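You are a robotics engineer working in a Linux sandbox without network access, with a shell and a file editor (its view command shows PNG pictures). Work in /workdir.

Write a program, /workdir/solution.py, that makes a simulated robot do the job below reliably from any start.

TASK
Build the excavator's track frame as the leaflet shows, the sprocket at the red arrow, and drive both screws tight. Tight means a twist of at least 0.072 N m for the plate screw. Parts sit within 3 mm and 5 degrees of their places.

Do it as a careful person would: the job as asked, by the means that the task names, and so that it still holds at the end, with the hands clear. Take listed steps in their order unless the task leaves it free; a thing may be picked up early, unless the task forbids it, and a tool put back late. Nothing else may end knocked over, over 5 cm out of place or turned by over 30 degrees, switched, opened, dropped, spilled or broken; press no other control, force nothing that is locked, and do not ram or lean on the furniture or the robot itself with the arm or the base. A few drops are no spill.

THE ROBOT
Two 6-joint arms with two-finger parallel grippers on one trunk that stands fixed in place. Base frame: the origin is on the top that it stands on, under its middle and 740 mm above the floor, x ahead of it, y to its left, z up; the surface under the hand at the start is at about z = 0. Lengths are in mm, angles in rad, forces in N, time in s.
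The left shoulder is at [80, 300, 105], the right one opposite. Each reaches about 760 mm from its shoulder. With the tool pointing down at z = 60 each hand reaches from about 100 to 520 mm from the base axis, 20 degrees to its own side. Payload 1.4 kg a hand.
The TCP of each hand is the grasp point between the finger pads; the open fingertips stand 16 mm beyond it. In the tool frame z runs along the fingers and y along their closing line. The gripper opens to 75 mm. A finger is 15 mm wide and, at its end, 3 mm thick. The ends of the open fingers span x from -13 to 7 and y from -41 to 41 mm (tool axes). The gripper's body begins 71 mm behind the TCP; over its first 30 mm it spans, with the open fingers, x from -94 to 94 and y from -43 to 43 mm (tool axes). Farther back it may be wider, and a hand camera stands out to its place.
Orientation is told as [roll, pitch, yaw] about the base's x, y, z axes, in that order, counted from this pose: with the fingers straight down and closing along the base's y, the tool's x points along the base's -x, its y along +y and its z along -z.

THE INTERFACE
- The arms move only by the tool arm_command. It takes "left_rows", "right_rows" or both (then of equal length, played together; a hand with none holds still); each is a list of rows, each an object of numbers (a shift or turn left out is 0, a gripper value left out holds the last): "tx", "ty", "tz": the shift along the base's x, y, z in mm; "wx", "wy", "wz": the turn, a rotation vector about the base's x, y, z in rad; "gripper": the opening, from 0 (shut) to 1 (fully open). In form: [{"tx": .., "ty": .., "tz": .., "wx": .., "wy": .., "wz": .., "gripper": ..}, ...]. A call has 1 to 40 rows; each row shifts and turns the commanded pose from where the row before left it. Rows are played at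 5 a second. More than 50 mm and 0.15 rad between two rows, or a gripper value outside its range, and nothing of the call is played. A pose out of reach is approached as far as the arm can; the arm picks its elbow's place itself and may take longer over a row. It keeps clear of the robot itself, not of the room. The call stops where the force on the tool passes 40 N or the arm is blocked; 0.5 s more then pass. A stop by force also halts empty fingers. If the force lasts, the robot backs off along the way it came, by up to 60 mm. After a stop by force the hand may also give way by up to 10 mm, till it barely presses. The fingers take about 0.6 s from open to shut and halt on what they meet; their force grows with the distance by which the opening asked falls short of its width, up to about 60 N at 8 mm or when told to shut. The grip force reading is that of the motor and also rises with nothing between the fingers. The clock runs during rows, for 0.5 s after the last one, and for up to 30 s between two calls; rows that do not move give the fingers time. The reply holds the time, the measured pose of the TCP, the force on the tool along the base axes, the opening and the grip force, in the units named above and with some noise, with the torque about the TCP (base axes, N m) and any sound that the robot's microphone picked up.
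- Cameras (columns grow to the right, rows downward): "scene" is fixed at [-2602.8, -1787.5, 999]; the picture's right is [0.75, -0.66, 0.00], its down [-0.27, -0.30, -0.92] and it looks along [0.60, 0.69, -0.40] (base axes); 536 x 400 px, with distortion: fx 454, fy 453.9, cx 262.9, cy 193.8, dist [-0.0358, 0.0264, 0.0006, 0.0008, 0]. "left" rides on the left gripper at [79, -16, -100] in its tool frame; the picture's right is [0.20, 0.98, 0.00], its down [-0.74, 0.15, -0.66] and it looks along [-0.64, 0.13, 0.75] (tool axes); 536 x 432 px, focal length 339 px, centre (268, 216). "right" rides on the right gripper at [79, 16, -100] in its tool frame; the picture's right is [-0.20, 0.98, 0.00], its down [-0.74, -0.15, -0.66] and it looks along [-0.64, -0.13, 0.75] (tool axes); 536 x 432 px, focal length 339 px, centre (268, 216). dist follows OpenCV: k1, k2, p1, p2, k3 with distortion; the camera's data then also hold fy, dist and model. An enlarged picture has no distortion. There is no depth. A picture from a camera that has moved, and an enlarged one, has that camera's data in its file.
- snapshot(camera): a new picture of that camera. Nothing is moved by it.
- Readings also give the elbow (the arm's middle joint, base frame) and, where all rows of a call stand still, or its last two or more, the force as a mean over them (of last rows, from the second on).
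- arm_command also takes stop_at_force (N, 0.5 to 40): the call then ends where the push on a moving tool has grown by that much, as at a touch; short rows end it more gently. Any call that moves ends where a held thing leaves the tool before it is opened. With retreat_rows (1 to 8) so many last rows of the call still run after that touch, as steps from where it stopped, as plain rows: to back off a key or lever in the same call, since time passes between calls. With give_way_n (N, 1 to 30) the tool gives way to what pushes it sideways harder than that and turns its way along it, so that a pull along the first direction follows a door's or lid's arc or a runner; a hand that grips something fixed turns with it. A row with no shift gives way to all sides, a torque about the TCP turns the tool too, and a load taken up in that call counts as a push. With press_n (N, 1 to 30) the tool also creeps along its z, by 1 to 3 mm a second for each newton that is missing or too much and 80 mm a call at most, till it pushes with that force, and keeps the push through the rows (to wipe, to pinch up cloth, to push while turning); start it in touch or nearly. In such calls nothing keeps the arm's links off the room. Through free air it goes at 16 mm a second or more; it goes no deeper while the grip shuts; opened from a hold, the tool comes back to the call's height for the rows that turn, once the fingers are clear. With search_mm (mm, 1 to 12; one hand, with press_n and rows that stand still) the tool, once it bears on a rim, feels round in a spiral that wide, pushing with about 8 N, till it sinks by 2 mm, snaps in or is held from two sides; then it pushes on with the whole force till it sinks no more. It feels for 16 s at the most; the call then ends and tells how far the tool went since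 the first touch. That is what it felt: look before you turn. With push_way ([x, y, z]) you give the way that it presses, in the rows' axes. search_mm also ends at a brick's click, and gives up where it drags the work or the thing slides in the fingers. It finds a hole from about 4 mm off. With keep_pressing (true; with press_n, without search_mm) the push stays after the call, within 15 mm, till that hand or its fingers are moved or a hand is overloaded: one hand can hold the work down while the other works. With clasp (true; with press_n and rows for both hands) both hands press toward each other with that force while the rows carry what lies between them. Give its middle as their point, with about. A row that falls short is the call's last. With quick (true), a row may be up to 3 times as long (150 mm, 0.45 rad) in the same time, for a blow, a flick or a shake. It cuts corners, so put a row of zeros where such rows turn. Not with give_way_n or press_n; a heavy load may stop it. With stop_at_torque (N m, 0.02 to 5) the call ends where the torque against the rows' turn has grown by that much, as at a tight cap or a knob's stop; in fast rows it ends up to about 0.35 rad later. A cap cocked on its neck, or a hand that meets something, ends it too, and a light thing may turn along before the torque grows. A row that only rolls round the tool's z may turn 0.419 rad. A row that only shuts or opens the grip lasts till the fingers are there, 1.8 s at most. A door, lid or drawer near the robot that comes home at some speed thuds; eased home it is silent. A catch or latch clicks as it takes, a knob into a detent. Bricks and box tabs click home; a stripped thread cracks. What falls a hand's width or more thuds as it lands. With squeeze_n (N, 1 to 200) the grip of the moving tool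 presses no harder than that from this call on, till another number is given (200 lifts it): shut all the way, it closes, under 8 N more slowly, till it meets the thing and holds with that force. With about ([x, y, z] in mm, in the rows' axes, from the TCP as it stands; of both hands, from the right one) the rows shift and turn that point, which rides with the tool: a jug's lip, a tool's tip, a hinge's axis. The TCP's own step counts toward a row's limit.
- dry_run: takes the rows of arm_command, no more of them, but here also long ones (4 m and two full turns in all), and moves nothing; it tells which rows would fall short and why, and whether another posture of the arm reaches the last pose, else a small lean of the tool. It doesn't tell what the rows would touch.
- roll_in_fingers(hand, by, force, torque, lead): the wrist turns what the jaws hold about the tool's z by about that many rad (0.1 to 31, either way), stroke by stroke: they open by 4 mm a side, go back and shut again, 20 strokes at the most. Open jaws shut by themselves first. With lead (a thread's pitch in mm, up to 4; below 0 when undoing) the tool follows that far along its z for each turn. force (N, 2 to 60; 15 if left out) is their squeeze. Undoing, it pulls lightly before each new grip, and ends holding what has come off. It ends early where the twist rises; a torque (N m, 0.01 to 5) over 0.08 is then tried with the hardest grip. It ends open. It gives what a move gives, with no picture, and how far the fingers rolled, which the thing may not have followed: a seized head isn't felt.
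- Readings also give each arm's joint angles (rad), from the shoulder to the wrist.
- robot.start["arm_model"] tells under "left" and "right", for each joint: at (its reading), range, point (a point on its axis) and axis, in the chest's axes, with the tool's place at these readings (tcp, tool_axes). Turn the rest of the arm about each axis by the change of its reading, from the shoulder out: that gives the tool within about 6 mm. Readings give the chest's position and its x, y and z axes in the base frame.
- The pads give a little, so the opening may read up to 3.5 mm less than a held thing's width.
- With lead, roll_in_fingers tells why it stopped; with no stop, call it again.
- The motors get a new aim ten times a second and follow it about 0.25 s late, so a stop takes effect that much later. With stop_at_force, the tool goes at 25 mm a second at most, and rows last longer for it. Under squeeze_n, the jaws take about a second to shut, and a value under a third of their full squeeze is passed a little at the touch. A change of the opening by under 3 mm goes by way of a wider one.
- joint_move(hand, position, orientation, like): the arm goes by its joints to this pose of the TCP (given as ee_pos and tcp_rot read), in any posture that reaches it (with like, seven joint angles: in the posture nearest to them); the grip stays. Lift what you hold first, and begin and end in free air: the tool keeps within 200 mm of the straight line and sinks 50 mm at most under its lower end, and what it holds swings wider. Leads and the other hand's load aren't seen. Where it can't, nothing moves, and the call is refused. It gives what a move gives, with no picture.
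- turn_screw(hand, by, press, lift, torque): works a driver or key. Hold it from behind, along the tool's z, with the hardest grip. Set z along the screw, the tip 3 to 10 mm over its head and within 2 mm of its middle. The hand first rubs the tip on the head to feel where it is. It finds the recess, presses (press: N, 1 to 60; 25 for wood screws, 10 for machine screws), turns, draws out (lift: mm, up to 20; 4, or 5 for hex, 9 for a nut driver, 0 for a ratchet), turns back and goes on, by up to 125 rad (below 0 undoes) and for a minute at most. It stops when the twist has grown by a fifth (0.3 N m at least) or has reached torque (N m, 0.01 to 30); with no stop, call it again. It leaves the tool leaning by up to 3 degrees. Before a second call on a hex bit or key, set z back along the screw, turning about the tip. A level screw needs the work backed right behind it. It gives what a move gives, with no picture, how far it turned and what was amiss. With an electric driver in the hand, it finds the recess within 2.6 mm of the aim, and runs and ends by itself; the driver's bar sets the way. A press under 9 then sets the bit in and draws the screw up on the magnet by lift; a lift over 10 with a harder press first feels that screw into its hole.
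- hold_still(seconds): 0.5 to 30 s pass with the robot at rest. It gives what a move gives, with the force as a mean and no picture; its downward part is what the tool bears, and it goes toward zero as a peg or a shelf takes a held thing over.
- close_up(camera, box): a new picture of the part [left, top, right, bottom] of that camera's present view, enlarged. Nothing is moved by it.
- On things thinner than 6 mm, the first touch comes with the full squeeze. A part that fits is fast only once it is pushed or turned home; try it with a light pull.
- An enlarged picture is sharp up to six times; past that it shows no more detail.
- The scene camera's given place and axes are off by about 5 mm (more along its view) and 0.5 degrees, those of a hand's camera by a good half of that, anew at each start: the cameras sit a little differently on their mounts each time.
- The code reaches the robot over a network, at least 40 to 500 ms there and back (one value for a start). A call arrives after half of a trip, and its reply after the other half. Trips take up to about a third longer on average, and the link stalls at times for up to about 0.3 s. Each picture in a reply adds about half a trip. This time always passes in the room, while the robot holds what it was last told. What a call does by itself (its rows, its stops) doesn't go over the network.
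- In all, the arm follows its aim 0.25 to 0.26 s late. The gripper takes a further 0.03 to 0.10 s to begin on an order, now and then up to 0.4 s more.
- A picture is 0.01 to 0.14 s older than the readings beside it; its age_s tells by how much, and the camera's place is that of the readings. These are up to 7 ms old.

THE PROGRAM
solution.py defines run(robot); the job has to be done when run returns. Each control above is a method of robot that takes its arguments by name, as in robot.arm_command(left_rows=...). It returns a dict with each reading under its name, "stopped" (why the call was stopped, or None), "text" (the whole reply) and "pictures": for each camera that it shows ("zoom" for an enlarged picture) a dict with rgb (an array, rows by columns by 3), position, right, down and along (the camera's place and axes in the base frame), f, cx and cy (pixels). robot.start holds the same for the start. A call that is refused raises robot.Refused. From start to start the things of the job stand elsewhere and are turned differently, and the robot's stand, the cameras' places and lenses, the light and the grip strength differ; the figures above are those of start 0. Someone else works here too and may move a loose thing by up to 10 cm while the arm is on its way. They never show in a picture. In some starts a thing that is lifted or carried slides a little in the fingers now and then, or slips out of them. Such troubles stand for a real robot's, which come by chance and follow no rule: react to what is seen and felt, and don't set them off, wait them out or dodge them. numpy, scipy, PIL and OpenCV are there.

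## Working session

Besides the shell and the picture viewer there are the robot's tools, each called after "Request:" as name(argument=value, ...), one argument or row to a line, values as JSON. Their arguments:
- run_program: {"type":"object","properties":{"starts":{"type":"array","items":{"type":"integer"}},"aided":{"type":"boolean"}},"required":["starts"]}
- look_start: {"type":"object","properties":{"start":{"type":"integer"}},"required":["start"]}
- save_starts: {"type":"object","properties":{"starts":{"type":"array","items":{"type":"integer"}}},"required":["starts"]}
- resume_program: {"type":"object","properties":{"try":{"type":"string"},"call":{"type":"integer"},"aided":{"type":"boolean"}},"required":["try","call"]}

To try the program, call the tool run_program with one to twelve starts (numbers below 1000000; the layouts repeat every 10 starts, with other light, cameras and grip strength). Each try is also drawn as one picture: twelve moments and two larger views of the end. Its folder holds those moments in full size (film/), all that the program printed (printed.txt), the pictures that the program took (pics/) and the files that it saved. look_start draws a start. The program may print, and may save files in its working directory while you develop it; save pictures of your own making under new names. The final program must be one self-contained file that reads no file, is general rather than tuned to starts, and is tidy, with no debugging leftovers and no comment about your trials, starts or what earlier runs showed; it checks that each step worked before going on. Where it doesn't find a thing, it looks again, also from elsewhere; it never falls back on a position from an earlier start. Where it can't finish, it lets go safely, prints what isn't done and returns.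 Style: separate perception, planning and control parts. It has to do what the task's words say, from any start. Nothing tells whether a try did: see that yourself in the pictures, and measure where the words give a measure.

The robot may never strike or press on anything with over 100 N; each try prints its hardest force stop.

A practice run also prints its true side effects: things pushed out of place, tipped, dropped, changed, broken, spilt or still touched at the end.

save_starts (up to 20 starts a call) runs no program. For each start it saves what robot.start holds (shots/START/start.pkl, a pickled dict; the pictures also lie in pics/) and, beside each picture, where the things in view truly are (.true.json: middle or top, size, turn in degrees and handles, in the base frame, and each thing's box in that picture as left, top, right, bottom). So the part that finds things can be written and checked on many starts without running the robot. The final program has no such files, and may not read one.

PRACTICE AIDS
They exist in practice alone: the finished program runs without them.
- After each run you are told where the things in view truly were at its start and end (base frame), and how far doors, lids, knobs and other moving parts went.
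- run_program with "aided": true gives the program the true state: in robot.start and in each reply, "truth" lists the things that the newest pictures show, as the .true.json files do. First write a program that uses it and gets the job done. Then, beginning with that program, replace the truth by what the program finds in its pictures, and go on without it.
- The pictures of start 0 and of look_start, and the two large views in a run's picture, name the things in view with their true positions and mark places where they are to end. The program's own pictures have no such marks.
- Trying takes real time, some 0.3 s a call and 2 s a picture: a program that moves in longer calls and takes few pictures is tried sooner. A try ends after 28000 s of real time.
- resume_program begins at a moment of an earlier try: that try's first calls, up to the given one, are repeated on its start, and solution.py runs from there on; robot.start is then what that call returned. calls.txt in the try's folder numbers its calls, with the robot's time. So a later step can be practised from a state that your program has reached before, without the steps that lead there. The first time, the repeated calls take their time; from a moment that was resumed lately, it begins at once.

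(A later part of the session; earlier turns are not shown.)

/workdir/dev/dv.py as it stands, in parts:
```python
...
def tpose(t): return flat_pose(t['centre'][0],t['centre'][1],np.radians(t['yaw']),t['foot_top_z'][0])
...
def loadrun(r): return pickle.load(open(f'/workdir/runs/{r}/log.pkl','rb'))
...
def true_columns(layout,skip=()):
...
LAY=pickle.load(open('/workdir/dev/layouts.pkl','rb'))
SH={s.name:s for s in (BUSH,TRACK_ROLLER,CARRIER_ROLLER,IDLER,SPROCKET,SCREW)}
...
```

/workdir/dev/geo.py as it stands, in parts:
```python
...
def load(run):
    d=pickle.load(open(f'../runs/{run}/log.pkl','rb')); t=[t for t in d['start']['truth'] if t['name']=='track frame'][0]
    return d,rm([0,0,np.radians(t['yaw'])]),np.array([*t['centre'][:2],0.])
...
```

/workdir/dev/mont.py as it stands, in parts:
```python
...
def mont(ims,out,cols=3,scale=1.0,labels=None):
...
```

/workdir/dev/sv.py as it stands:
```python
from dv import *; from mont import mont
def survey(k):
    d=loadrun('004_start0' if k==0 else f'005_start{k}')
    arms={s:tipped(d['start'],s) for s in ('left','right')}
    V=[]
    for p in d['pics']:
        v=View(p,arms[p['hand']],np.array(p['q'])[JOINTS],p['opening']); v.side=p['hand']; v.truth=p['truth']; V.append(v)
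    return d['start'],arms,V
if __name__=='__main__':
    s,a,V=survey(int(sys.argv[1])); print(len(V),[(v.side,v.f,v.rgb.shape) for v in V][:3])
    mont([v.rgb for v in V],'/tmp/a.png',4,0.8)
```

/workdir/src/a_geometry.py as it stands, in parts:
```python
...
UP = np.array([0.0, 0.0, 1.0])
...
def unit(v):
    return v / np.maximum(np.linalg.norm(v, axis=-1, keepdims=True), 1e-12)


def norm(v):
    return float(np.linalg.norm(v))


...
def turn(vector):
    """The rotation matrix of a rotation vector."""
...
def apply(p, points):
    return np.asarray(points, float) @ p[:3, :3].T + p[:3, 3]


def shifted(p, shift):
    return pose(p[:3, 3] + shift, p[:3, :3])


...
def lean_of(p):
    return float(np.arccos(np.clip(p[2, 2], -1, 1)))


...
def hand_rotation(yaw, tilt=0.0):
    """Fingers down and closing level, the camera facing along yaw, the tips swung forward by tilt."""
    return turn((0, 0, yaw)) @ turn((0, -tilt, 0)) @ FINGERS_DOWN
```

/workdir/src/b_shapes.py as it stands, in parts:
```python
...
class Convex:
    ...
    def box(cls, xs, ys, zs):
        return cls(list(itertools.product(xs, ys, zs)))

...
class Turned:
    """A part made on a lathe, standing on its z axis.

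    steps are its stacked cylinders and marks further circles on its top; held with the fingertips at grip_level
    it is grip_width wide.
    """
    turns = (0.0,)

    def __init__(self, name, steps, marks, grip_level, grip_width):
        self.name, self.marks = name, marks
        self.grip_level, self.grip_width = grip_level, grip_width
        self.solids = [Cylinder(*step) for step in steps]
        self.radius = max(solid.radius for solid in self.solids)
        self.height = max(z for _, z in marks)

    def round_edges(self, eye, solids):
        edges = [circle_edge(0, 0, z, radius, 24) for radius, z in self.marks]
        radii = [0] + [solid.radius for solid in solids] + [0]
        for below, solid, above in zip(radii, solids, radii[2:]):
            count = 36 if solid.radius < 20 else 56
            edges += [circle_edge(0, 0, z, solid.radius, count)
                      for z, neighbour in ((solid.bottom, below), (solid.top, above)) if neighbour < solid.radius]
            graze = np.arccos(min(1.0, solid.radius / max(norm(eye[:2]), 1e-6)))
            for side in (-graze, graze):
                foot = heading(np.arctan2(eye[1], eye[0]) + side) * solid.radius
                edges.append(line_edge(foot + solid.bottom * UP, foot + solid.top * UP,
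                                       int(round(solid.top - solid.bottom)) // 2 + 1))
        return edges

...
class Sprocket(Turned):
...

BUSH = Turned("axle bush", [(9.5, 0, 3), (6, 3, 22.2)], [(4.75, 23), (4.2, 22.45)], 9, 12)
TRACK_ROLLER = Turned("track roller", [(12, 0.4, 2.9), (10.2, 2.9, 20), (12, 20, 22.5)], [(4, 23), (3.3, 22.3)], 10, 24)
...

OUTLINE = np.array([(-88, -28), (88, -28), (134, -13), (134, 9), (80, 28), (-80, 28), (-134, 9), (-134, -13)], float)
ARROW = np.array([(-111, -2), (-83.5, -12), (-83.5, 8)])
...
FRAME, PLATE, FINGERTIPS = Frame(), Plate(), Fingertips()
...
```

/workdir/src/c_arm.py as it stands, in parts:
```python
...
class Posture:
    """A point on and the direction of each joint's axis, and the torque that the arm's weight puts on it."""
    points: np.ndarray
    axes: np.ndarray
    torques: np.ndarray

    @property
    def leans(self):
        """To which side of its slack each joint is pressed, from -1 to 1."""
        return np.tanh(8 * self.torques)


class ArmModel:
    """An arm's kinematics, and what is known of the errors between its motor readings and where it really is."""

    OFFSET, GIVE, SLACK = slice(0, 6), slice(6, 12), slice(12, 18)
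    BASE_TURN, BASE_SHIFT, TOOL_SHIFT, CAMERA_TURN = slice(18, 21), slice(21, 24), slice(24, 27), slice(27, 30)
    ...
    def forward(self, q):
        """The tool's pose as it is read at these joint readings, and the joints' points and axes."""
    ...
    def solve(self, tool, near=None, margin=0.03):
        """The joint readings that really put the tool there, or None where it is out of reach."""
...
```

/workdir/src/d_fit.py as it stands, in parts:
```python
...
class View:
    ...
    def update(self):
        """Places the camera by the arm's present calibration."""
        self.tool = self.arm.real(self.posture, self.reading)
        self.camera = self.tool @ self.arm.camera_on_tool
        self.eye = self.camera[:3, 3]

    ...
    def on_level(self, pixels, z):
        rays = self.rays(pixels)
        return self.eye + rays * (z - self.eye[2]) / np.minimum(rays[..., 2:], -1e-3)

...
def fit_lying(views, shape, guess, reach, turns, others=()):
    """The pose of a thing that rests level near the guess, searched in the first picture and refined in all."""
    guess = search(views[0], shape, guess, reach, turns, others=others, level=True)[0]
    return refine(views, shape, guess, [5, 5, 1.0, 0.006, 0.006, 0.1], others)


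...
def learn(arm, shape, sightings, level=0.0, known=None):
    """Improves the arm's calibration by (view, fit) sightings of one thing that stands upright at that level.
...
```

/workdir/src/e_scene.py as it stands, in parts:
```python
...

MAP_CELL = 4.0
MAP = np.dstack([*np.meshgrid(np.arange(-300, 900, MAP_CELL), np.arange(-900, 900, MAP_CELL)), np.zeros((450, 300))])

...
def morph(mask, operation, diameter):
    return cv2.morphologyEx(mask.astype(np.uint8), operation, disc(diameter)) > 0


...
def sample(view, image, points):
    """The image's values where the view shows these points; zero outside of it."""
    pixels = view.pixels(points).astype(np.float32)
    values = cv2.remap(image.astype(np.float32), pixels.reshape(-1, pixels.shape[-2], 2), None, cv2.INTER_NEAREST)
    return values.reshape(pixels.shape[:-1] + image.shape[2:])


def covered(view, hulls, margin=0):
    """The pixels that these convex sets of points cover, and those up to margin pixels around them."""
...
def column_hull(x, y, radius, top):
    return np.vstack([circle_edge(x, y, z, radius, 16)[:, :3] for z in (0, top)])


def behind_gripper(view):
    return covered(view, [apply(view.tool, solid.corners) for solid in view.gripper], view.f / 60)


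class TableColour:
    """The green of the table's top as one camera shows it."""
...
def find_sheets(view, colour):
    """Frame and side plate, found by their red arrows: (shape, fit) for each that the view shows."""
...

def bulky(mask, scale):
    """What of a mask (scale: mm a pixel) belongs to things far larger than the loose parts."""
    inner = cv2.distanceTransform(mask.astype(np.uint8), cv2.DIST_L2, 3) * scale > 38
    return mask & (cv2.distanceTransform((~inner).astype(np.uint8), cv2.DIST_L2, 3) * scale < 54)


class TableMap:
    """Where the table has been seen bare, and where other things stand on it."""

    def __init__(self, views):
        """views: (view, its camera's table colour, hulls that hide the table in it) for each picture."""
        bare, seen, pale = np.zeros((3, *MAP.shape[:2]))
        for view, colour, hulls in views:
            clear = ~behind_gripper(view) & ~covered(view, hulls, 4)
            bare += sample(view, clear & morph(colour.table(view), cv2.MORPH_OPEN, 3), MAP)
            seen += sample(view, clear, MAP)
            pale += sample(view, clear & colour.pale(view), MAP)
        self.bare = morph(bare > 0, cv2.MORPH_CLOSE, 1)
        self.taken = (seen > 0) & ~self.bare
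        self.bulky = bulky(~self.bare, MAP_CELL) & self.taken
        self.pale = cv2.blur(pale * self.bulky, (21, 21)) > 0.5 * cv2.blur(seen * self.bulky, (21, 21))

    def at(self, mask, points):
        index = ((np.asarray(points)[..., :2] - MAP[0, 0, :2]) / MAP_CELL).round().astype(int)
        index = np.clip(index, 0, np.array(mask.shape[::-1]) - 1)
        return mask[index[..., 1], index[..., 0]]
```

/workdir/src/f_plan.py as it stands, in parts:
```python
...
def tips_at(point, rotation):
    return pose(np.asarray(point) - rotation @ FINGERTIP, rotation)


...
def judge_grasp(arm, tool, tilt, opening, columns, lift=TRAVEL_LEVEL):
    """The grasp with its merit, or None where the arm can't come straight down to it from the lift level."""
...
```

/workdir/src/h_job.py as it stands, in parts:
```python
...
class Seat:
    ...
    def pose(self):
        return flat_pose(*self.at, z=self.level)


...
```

View /tmp/a.png

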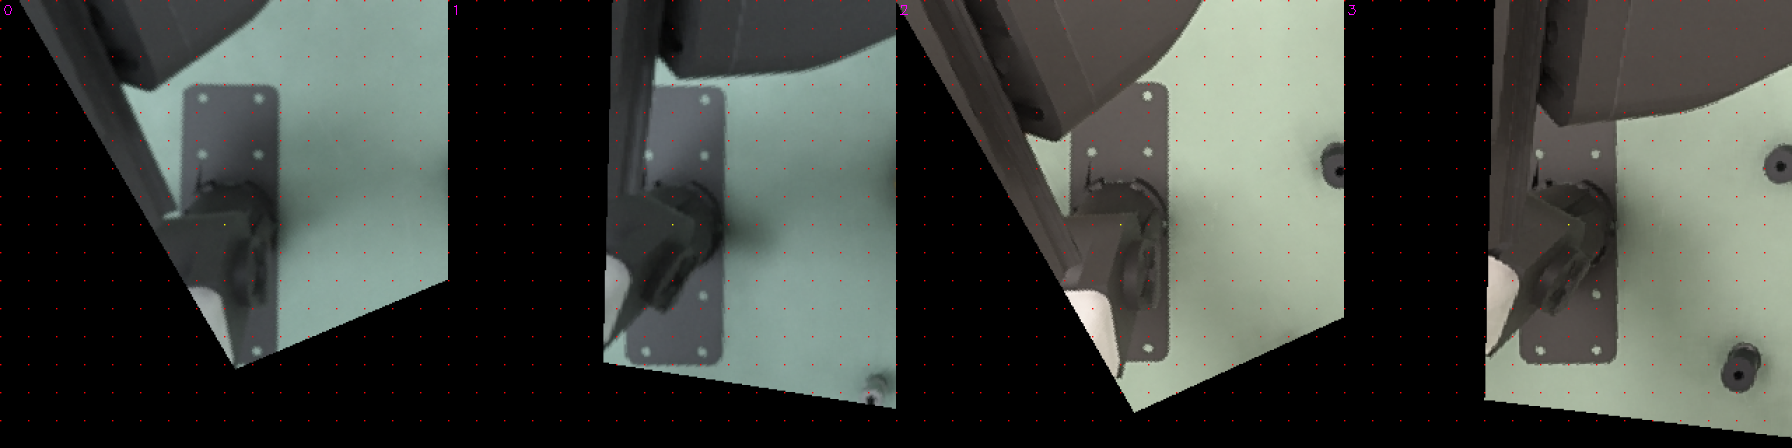

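```bash
cd /workdir/src; python - <<'E'
s=open('e_scene.py').read()
i=s.index("def bulky(")
s=s[:i]+'''def bulky(mask, scale):
    """What of a mask (scale: mm a pixel) belongs to things far larger than the loose parts."""
    inner = cv2.distanceTransform(mask.astype(np.uint8), cv2.DIST_L2, 3) * scale > 36
    return mask & (cv2.distanceTransform((~inner).astype(np.uint8), cv2.DIST_L2, 3) * scale < 56)


@dataclass
class Overview:
    """A picture from high above the table, with its camera's table colour and the robot's parts that stand in it."""
    view: View
    colour: TableColour
    robot: list

    def open_to_view(self):
        return ~behind_gripper(self.view) & ~covered(self.view, self.robot, 3)

    def odd_pixels(self, sheets):
        """What differs from the bare table around it, and belongs neither to these hulls nor to anything bulky."""
        view, scale = self.view, self.view.eye[2] / self.view.f
        known = covered(view, sheets, 3 / scale) | ~self.open_to_view()
        table = self.colour.table(view)
        weight = (morph(table, cv2.MORPH_ERODE, 4 / scale) & ~known).astype(np.float32)
        weighted = np.dstack([view.lab * weight[..., None], weight])
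        ground = cv2.GaussianBlur(weighted, (0, 0), 5 / scale) + 0.02 * cv2.blur(weighted, (int(80 / scale),) * 2)
        odd = np.linalg.norm(view.lab - ground[..., :3] / (ground[..., 3:] + 1e-6), axis=2) > 9
        large = morph(bulky(~morph(table, cv2.MORPH_OPEN, 5 / scale) & ~known, scale), cv2.MORPH_DILATE, 6 / scale)
        return morph(odd, cv2.MORPH_CLOSE, 4 / scale) & ~known & ~large


def thickest_spot(view, odd):
    """The middle of the thickest patch of odd pixels and that patch, or None where only specks are left."""
    scale = view.eye[2] / view.f
    depth = cv2.distanceTransform(odd.astype(np.uint8), cv2.DIST_L2, 3) * scale
    row, column = np.unravel_index(depth.argmax(), depth.shape)
    if depth[row, column] < 1.7:
        return None
    rows, columns = np.indices(odd.shape)
    labels = cv2.connectedComponents(odd.astype(np.uint8))[1]
    patch = (labels == labels[row, column]) & (np.hypot(rows - row, columns - column) * scale < 45)
    return np.array([columns[patch].mean(), rows[patch].mean()]), patch


@dataclass(eq=False)
class Thing:
    """A loose part."""
    shape: Turned
    pose: np.ndarray

    @property
    def middle(self):
        return apply(self.pose, UP * self.shape.height / 2)

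    @property
    def lies(self):
        return lean_of(self.pose) > 0.7

    @property
    def hull(self):
        return apply(self.pose, column_hull(0, 0, self.shape.radius, self.shape.height))

    @property
    def column(self):
        hull = self.hull
        return *self.middle[:2], np.linalg.norm((hull - self.middle)[:, :2], axis=1).max(), hull[:, 2].max()


def fit_part(view, shape, pixel, reach, lying=False, level=0.0):
    """The best pose of a part that stands or lies within reach (mm) of what the view shows at that pixel."""
    rest = shifted(shape.lying if lying else pose(), level * UP)
    middle = apply(rest, UP * shape.height / 2)
    guess = shifted(rest, view.on_level(pixel, middle[2]) - middle)
    return fit_lying([view], shape, guess, reach, np.radians(np.arange(0, 360, 12)) if lying else shape.turns)


def identify(view, pixel, reach):
    """The part that an enlarged picture shows near that pixel, or None."""
    def best_of(shapes, lying):
        fits = [(shape, fit_part(view, shape, pixel, reach, lying)) for shape in shapes]
        print('      ', lying, [(s.name[:3], round(f.share, 2), f.count) for s, f in fits])
        fits = [(shape, fit) for shape, fit in fits if fit.share > 0.62 and fit.count > 25]
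        return max(fits, key=lambda item: item[1].count * item[1].share ** 2, default=None)

    found = best_of(PARTS, False) or best_of([shape for shape in PARTS if shape.lying is not None], True)
    return found and Thing(found[0], found[1].pose)


class TableMap:
    """Where the table has been seen bare, and what stands on it elsewhere."""

    def __init__(self, overviews):
        bare, seen, pale = np.zeros((3, *MAP.shape[:2]))
        for overview in overviews:
            view, colour, clear = overview.view, overview.colour, overview.open_to_view()
            bare += sample(view, clear & morph(colour.table(view), cv2.MORPH_OPEN, view.f / 100), MAP)
            seen += sample(view, clear, MAP)
            pale += sample(view, clear & colour.pale(view), MAP)
        self.bare, self.seen, self.pale = bare > 0, seen > 0, pale / np.maximum(seen, 1)

    @staticmethod
    def at(cells, points):
        index = ((np.asarray(points)[..., :2] - MAP[0, 0, :2]) / MAP_CELL).round().astype(int)
        index = np.clip(index, 0, np.array(cells.shape[::-1]) - 1)
        return cells[index[..., 1], index[..., 0]]

    def clutter(self, known):
        """Upright columns (x, y, radius, top) that fill what stands on the table apart from the known hulls.

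        Small things are blocks; bulky ones are as tall as the screwdrivers or, where pale, slope like the leaflet.
        """
        free = self.bare.astype(np.uint8)
        for hull in known:
            cv2.fillConvexPoly(free, cv2.convexHull(((hull - MAP[0, 0])[:, :2] / MAP_CELL).round().astype(np.int32)), 1)
        taken = morph(self.seen & (free == 0), cv2.MORPH_OPEN, 4)
        large = bulky(taken, MAP_CELL)
        pale = cv2.blur(self.pale * large, (21, 21)) > 0.5 * cv2.blur(1.0 * large, (21, 21))
        inside = cv2.distanceTransform(1 - free, cv2.DIST_L2, 3) * MAP_CELL
        points = MAP[::3, ::3][(taken & (inside < 160))[::3, ::3]]
        toward_robot = points[:, None] - unit(points - WORK_MIDDLE)[:, None] * np.arange(0, 200, MAP_CELL)[:, None]
        depth = (np.cumsum(self.at(free, toward_robot), axis=1) == 0).sum(1) * MAP_CELL
        tops = np.where(self.at(large, points), np.where(self.at(pale, points), 1.4 * depth, 230), 19)
        return np.column_stack([points[:, :2], np.full(len(points), 8.0), tops])
'''
s=s.replace("MAP_CELL = 4.0\n","WORK_MIDDLE = np.array([150.0, -150.0, 0.0])\nMAP_CELL = 4.0\n")
open('e_scene.py','w').write(s)

s=open('b_shapes.py').read()
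s=s.replace('''    it is grip_width wide.
    """
    turns = (0.0,)

    def __init__(self, name, steps, marks, grip_level, grip_width):
        self.name, self.marks = name, marks
''','''    it is grip_width wide.  Fallen over, it rests on the two rims (radius, z) of rests_on.
    """
    turns = (0.0,)

    def __init__(self, name, steps, marks, grip_level, grip_width, rests_on=None):
        self.name, self.marks, self.rests_on = name, marks, rests_on
''')
s=s.replace('''    def round_edges(self, eye, solids):''','''    @property
    def lying(self):
        """Its pose when it has fallen over along x, or None for a part that doesn't stay so."""
        if self.rests_on is None:
            return None
        (low_radius, low), (high_radius, high) = self.rests_on
        rotation = turn((0, np.arctan2(high - low, high_radius - low_radius), 0))
        return pose(-(rotation @ (low_radius, 0, low))[2] * UP, rotation)

    def round_edges(self, eye, solids):''')
i=s.index('BUSH = Turned'); j=s.index('OUTLINE = np')
s=s[:i]+'''BUSH = Turned("axle bush", [(9.5, 0, 3), (6, 3, 22.2)], [(4.75, 23), (4.2, 22.45)], 9, 12, [(9.5, 3), (6, 22.2)])
TRACK_ROLLER = Turned("track roller", [(12, 0.4, 2.9), (10.2, 2.9, 20), (12, 20, 22.5)], [(4, 23), (3.3, 22.3)],
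                      10, 24, [(12, 0.4), (12, 22.5)])
CARRIER_ROLLER = Turned("carrier roller", [(8, 0.4, 8), (7, 8, 15), (8, 15, 22.5)], [(7.5, 23), (4, 23), (3.3, 22.3)],
                        10, 16, [(8, 0.4), (8, 22.5)])
IDLER = Turned("idler wheel", [(24, 0.4, 7), (26.5, 7, 13), (24, 13, 19.6)], [(6.95, 20), (6.25, 19.3)], 4, 53)
SPROCKET = Sprocket()
SCREW = Turned("plate screw", [(2.5, 0.5, 12), (4.6, 12, 14.8)], [(3.7, 15.7), (2.9, 15.7)], 9.5, 9,
               [(2.5, 0.5), (4.6, 12)])
PARTS = [BUSH, TRACK_ROLLER, CARRIER_ROLLER, IDLER, SPROCKET, SCREW]

'''+s[j:]
open('b_shapes.py','w').write(s)
E
cd ../dev; cat > t14.py <<'E'
from sv import *
def robot_hulls(arms,qs):
    H=[column_hull(0,0,56,75),column_hull(0,0,28,430)]
    for side,arm in arms.items():
        H.append(Convex.box((-42,42),(-108,108),(0,8)).corners+arm.base); H.append(column_hull(*arm.base[:2],45,140))
        P=arm.forward(qs[side])[1]
        H.append(np.vstack([Convex.box(*[(-38,38)]*3).corners+p for p in P[1:3]]))
    return H
ims=[]
for k in range(10):
    s,a,V=survey(k); O=[]
    sheets={sh:tpose([t for t in LAY[k] if t['name']==sh.name][0]) for sh in (FRAME,PLATE)}
    for side in ('right',):
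        W=[v for v in V if v.side==side]; c=TableColour(W); F=[(sh,v,f) for v in W for sh,f in find_sheets(v,c)]
        for sh in sheets:
            S=[(v,f) for x,v,f in F if x is sh]
            if S: sheets[sh],u=learn(a[side],sh,S,sheets[sh][2,3])
        for v in W: v.update()
        p=loadrun('004_start0' if k==0 else f'005_start{k}')['pics']
        O+=[Overview(v,c,robot_hulls(a,{'left':FOLDED+(-.5,0,0,0,0,0),side:np.array(p[V.index(v)]['q'])[JOINTS]})) for v in W]
    t=time.time(); M=TableMap(O)
    known=[apply(T,np.column_stack([OUTLINE*(1.08,1.35),np.zeros(8)])) for T in sheets.values()]
    C=M.clutter(known); print(k,len(C),time.time()-t)
    im=np.where(M.bare[...,None],(60,110,60),np.where(M.seen[...,None],(0,0,0),(70,70,70))).astype(np.uint8)
    P=lambda p:tuple(((np.array(p[:2])-MAP[0,0,:2])/4).round().astype(int))
    for c in C: cv2.circle(im,P(c),1,(255,0,0) if c[3]==230 else (0,200,255) if c[3]==19 else (int(min(c[3],255)),)*2+(255,),-1)
    for t in LAY[k]:
        if t['name'] in SH: cv2.circle(im,P(t['centre']),2,(255,255,0),-1)
        elif 'size' in t:
            T=tpose(t); x,y,_=np.array(t['size'])/2; cv2.polylines(im,[np.array([P(apply(T,(i*x,j*y,0))) for i,j in ((1,1),(1,-1),(-1,-1),(-1,1))])],True,(255,255,255))
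    ims.append(im[330:20:-1,30:])
mont(ims,'/tmp/a.png',5,1.35)
E
python t14.py
```

```text
0 1944 0.10475420951843262
1 1552 0.11282944679260254
2 1704 0.10343241691589355
3 2255 0.12098145484924316
4 2252 0.11816287040710449
5 2592 0.11087989807128906
6 1872 0.10831332206726074
7 1579 0.11140680313110352
8 1675 0.11382174491882324
9 1668 0.1098473072052002
```

View /tmp/a.png

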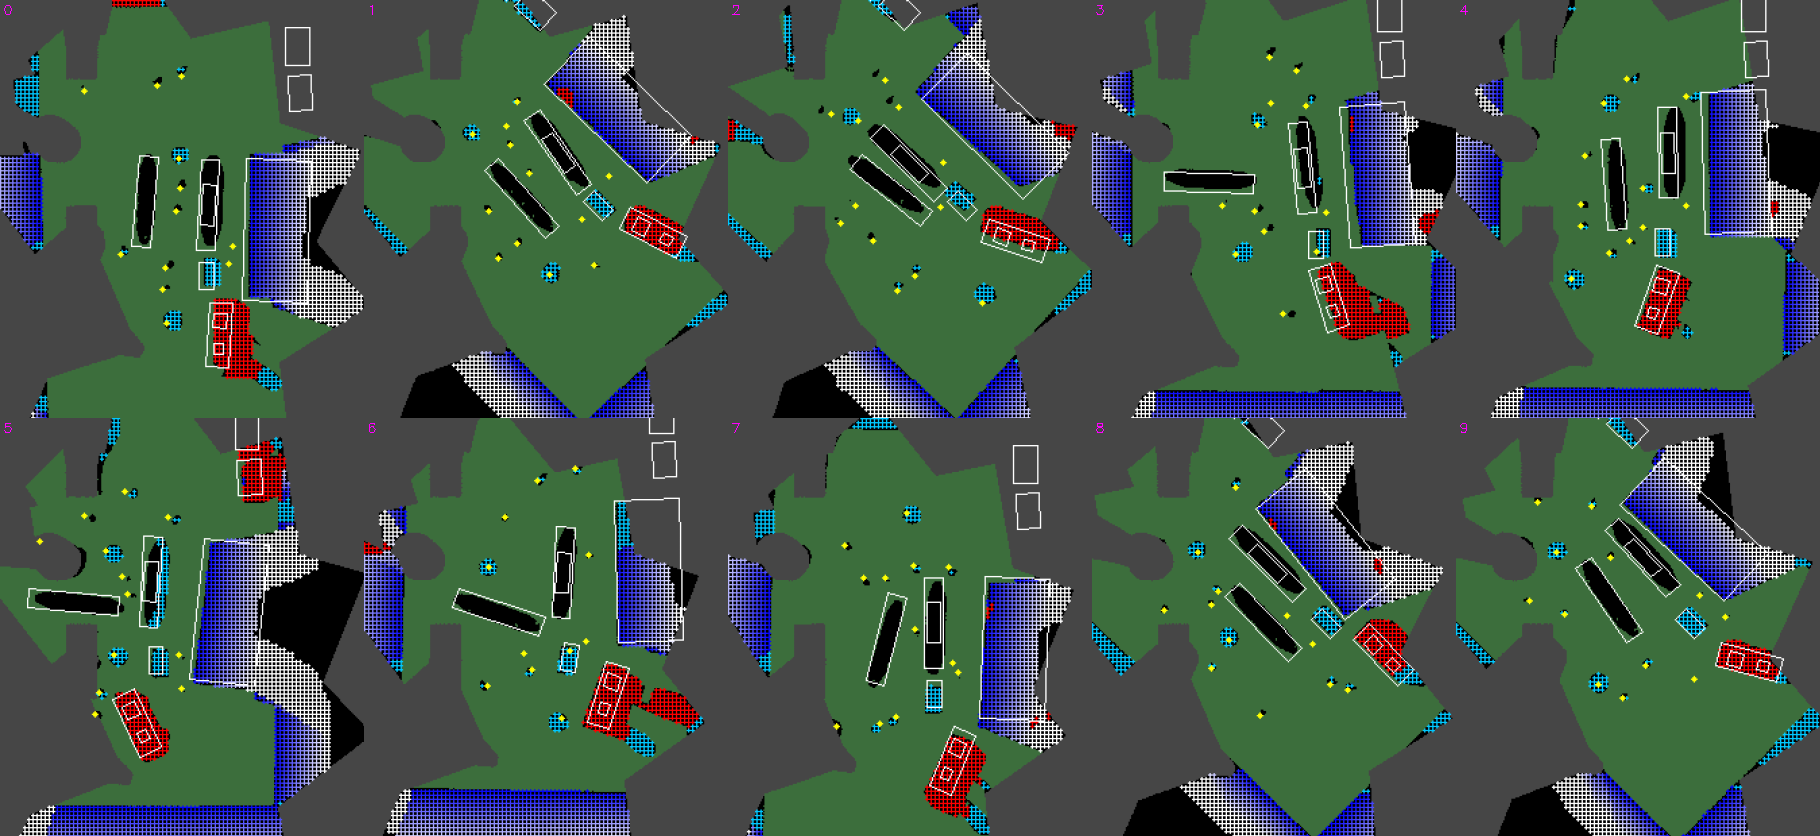

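```bash
cd /workdir/src; python - <<'E'
s=open('e_scene.py').read()
i=s.index("        taken = morph(self.seen & (free == 0)")
s=s[:i]+'''        taken = morph(self.seen & (free == 0), cv2.MORPH_OPEN, 4)
        pale = cv2.blur(self.pale * taken, (21, 21)) > 0.3 * cv2.blur(1.0 * taken, (21, 21))
        tall, sloping = bulky(taken, MAP_CELL) & ~pale, bulky(taken | ~self.seen, MAP_CELL) & taken & pale
        points = MAP[::3, ::3][(taken | ~self.seen)[::3, ::3]]
        toward_robot = points[:, None] - unit(points - WORK_MIDDLE)[:, None] * np.arange(0, 200, MAP_CELL)[:, None]
        behind_edge = np.cumsum(self.at(free, toward_robot), axis=1) == 0
        on_slope = (self.at(sloping, toward_robot) & behind_edge).any(1) & ~behind_edge[:, -1]
        tops = np.select([self.at(tall, points), on_slope, self.at(taken & ~sloping, points)],
                         [230, 1.4 * MAP_CELL * behind_edge.sum(1), 19])
        return np.column_stack([points[:, :2], np.full(len(points), 8.0), tops])[tops > 0]
'''
open('e_scene.py','w').write(s)
E
cat > /workdir/dev/t15.py <<'E'
from sv import *
s=pickle.load(open('/workdir/shots/0/start.pkl','rb'))
arms={h:ArmModel(s,h) for h in ('right','left')}
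for k in range(10):
    L=LAY[k]; fr,pl=[tpose([t for t in L if t['name']==n][0]) for n in ('track frame','side plate')]
    C=true_columns([t for t in L if t['name'] not in SH and t['name']!='side plate'])
    for h,arm in arms.items():
        out=[]
        for along in (0,-46,46):
          for end in (0,np.pi):
            for tilt in (0,.15,-.15,.3,-.3):
                hold=tips_at((along,0,-2),hand_rotation(end,tilt))
                a=judge_grasp(arm,pl@hold,tilt,72,C,45); b=judge_grasp(arm,fr@pose(UP*29)@hold,tilt,72,C,55)
                if a and b: out.append(f"[{along} {end:.0f} {tilt}: {a.gap:.0f} {b.gap:.0f} r{arm.solve(pl@hold)[5]:.1f},{arm.solve(fr@pose(UP*29)@hold)[5]:.1f}]")
        print(k,h,len(out),' '.join(out[:4]))
E
cd ../dev; python t15.py
```

```text
0 right 20 [0 0 -0.15: 60 70 r1.7,1.9] [0 0 -0.3: 55 64 r1.7,1.8] [0 3 0: 61 101 r-1.1,-0.8] [0 3 0.15: 62 100 r-1.2,-0.8]
0 left 0 
1 right 30 [0 0 0: 71 101 r1.5,1.2] [0 0 0.15: 70 101 r1.6,1.3] [0 0 -0.15: 72 92 r1.5,1.1] [0 0 0.3: 69 99 r1.7,1.4]
1 left 3 [0 0 0.3: 71 91 r-0.2,0.3] [-46 0 0.15: 64 91 r-0.2,0.3] [-46 0 0.3: 63 91 r-0.2,0.3]
2 right 29 [0 0 0: 88 101 r1.3,-1.7] [0 0 0.15: 89 101 r1.4,-1.8] [0 0 -0.15: 79 92 r1.3,-1.6] [0 0 0.3: 87 100 r1.5,-1.9]
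2 left 0 
3 right 20 [0 0 0: 73 63 r1.9,-1.9] [0 0 0.15: 74 69 r2.0,-2.0] [0 0 -0.15: 70 56 r1.8,-1.7] [0 0 -0.3: 63 41 r1.8,-1.6]
3 left 0 
4 right 10 [0 0 -0.3: 52 81 r2.0,1.8] [0 3 0.15: 59 101 r-0.9,-0.9] [0 3 0.3: 58 99 r-1.0,-1.0] [-46 3 0.3: 58 99 r-0.9,-0.9]
4 left 3 [0 0 0.3: 59 91 r-0.8,-0.4] [-46 0 0.15: 59 91 r-0.9,-0.4] [-46 0 0.3: 57 92 r-0.9,-0.5]
5 right 13 [0 3 0: 87 26 r-0.6,1.5] [0 3 0.15: 88 22 r-0.6,1.7] [0 3 -0.15: 79 31 r-0.5,1.4] [0 3 0.3: 84 17 r-0.7,1.9]
5 left 9 [0 0 0: 90 -44 r-0.5,-1.5] [0 0 0.15: 91 -26 r-0.5,-1.6] [0 0 0.3: 86 -6 r-0.6,-1.6] [-46 0 0: 89 -13 r-0.6,-1.6]
6 right 10 [0 3 0: 90 101 r-0.8,0.9] [0 3 0.15: 91 98 r-0.8,1.0] [0 3 0.3: 87 90 r-0.9,1.1] [-46 3 0.15: 91 101 r-0.8,0.8]
6 left 0 
7 right 25 [0 0 0: 88 91 r1.8,1.9] [0 0 -0.15: 79 86 r1.7,1.8] [0 0 -0.3: 68 81 r1.6,1.7] [0 3 0: 88 101 r-1.2,-0.9]
7 left 0 
8 right 29 [0 0 0: 27 101 r1.5,-1.8] [0 0 0.15: 28 101 r1.6,-1.9] [0 0 -0.15: 27 92 r1.4,-1.7] [0 0 0.3: 28 99 r1.6,-2.0]
8 left 0 
9 right 30 [0 0 0: 24 101 r1.5,-1.3] [0 0 0.15: 24 101 r1.6,-1.4] [0 0 -0.15: 24 92 r1.4,-1.2] [0 0 0.3: 24 100 r1.6,-1.5]
9 left 0 
```

```bash
cd /workdir; tail -22 runs/014_start20/printed.txt | cut -c1-220; cd dev; python - <<'E'
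from dv import *
d=loadrun('026_start20')
for t in d['trace'][28:52]: print(t['by'],t['cmd'][:3],t['did'][:3],t['tip'][2].round(1),t['F'])
E
```

```text
   way 1 38
   held [-0.72 -0.26  0.78 -0.04 -0.1   0.05] 0.94 181
   frame [ 255.47 -177.97   -0.15] [  0.14  -0.15 -95.62] 0.89 115
   held [ 0.04 -0.03 -0.09  0.17  0.03  0.03] 0.94 181
   frame [ 254.66 -177.41    0.27] [  0.03  -0.11 -95.6 ] 0.95 104
   left 0.06902722986803056 [-0.43 -0.19 -0.07 -0.04 -0.04  0.12]
   plate [ 254.38 -178.27   30.14] [  0.45  -0.4  -95.52] 0.94 236
checkpoint plate 51
{'name': 'side plate', 'centre': [248.0, -178.0, 31.0], 'size': [268.0, 56.0, 4.0], 'yaw': -95.0, 'tilt': 2, 'foot_top_z': [28.0, 34.0]}
   way 1 51
   seen plate screw [ 522.39 -353.91   -0.  ] 0.0 tilt 0.15 gap 24
   seen plate screw [ 517.18 -352.99   -0.  ] 0.07 tilt 0.15 gap 24
   miss [ 0.06  0.12 -0.17]
   opening 0.0 31.7
   way 1 48
   held [ 6.46  3.18 -2.41] [  0.03  17.09 -14.2 ] 0.29
   plate [ 255.21 -178.14   29.38] [  1.24  -1.24 -95.67] 0.94 247 off [ 5.1  -7.76 10.19]
   held [ 3.83 -0.01 -1.07] [-2.1   9.12 -5.41] 0.24
   plate [ 253.87 -177.3    29.19] [  1.45  -1.42 -95.42] 0.94 231 off [ 2.33 -2.82  1.5 ]
   left -0.26157380368976035 [ 0.3  -0.75  2.26]
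None
checkpoint screw 99
run [ 0  0 -1] [ 0.2  0.  -1. ] 41.8 [ 0.2 -0.3  1.8]
run [ 0  0 -1] [ 0.32  0.55 -1.39] 40.4 [ 0.9 -0.1  2.6]
run [ 0  0 -1] [-0.01 -0.1   0.  ] 40.4 [ 0.9 -0.5  2.5]
run [ 0  0 -1] [-0.   -0.3   0.01] 40.5 [2.6 2.1 7.2]
run [0.  0.  2.5] [0.12 1.23 0.05] 40.4 [-0.1  0.   1.7]
line [ 6.55 -1.56  2.61] [ 7.41 -1.81  2.89] 43.3 [-1.9  0.5 -0.6]
settle [-0.08  0.42 -0.66] [ 0.09  0.5  -0.52] 43.0 [-1.7 -0.1  0.6]
settle [-0.12  0.1  -0.36] [ 0.22 -0.44 -1.32] 41.7 [-3.6 -0.7  0. ]
settle [-0.24  0.34  0.42] [-0.1   0.44  0.9 ] 42.6 [ 0.2  0.5 -0.5]
run [ 0.   0.  -4.2] [-0.99  0.19 -2.03] 40.5 [1.1 1.3 2.8]
run [ 0.  0. -1.] [-0.33  0.2  -0.4 ] 40.1 [ 3.5  0.3 11.1]
run [0.  0.  2.5] [ 0.33 -0.09  0.51] 40.7 [-2.7 -2.3  0.3]
line [ 0.68 -0.16  2.71] [0.98 0.51 1.62] 42.3 [-2.3 -1.6 -1.2]
run [ 0.    0.   -4.12] [-0.5   0.24 -2.32] 40.3 [-0.9 -2.5  5.9]
run [ 0.  0. -1.] [ 0.09 -0.8  -0.1 ] 40.2 [0.  1.1 9.7]
run [0.  0.  2.5] [0.34 0.6  0.41] 40.6 [ 0.6 -0.1  0.8]
line [-0.23  0.21  2.9 ] [0.39 1.18 1.66] 42.2 [-1.6 -2.8 -0.8]
settle [ 0.11 -0.34 -0.13] [ 1.28  0.74 -0.45] 42.1 [-3.2 -2.  -1.8]
settle [-0.64 -0.82  0.14] [-0.61 -0.9  -0.09] 42.0 [1.4 1.  0.3]
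settle [-0.28 -0.28  0.2 ] [-1.81 -1.    0.51] 42.5 [3.4 1.9 1.1]
settle [ 0.8   0.32 -0.1 ] [ 0.1  -0.11 -0.04] 42.5 [-1.5 -0.3 -0.9]
settle [ 0.74  0.38 -0.04] [0.89 0.18 0.11] 42.6 [-4.2 -2.5 -1.8]
settle [ 0.2   0.26 -0.1 ] [0.8 0.3 0. ] 42.6 [-2.5 -1.8 -1. ]
settle [-0.28  0.08 -0.1 ] [ 0.1 -0.   0.1] 42.7 [-3.  -0.9 -0.1]
```

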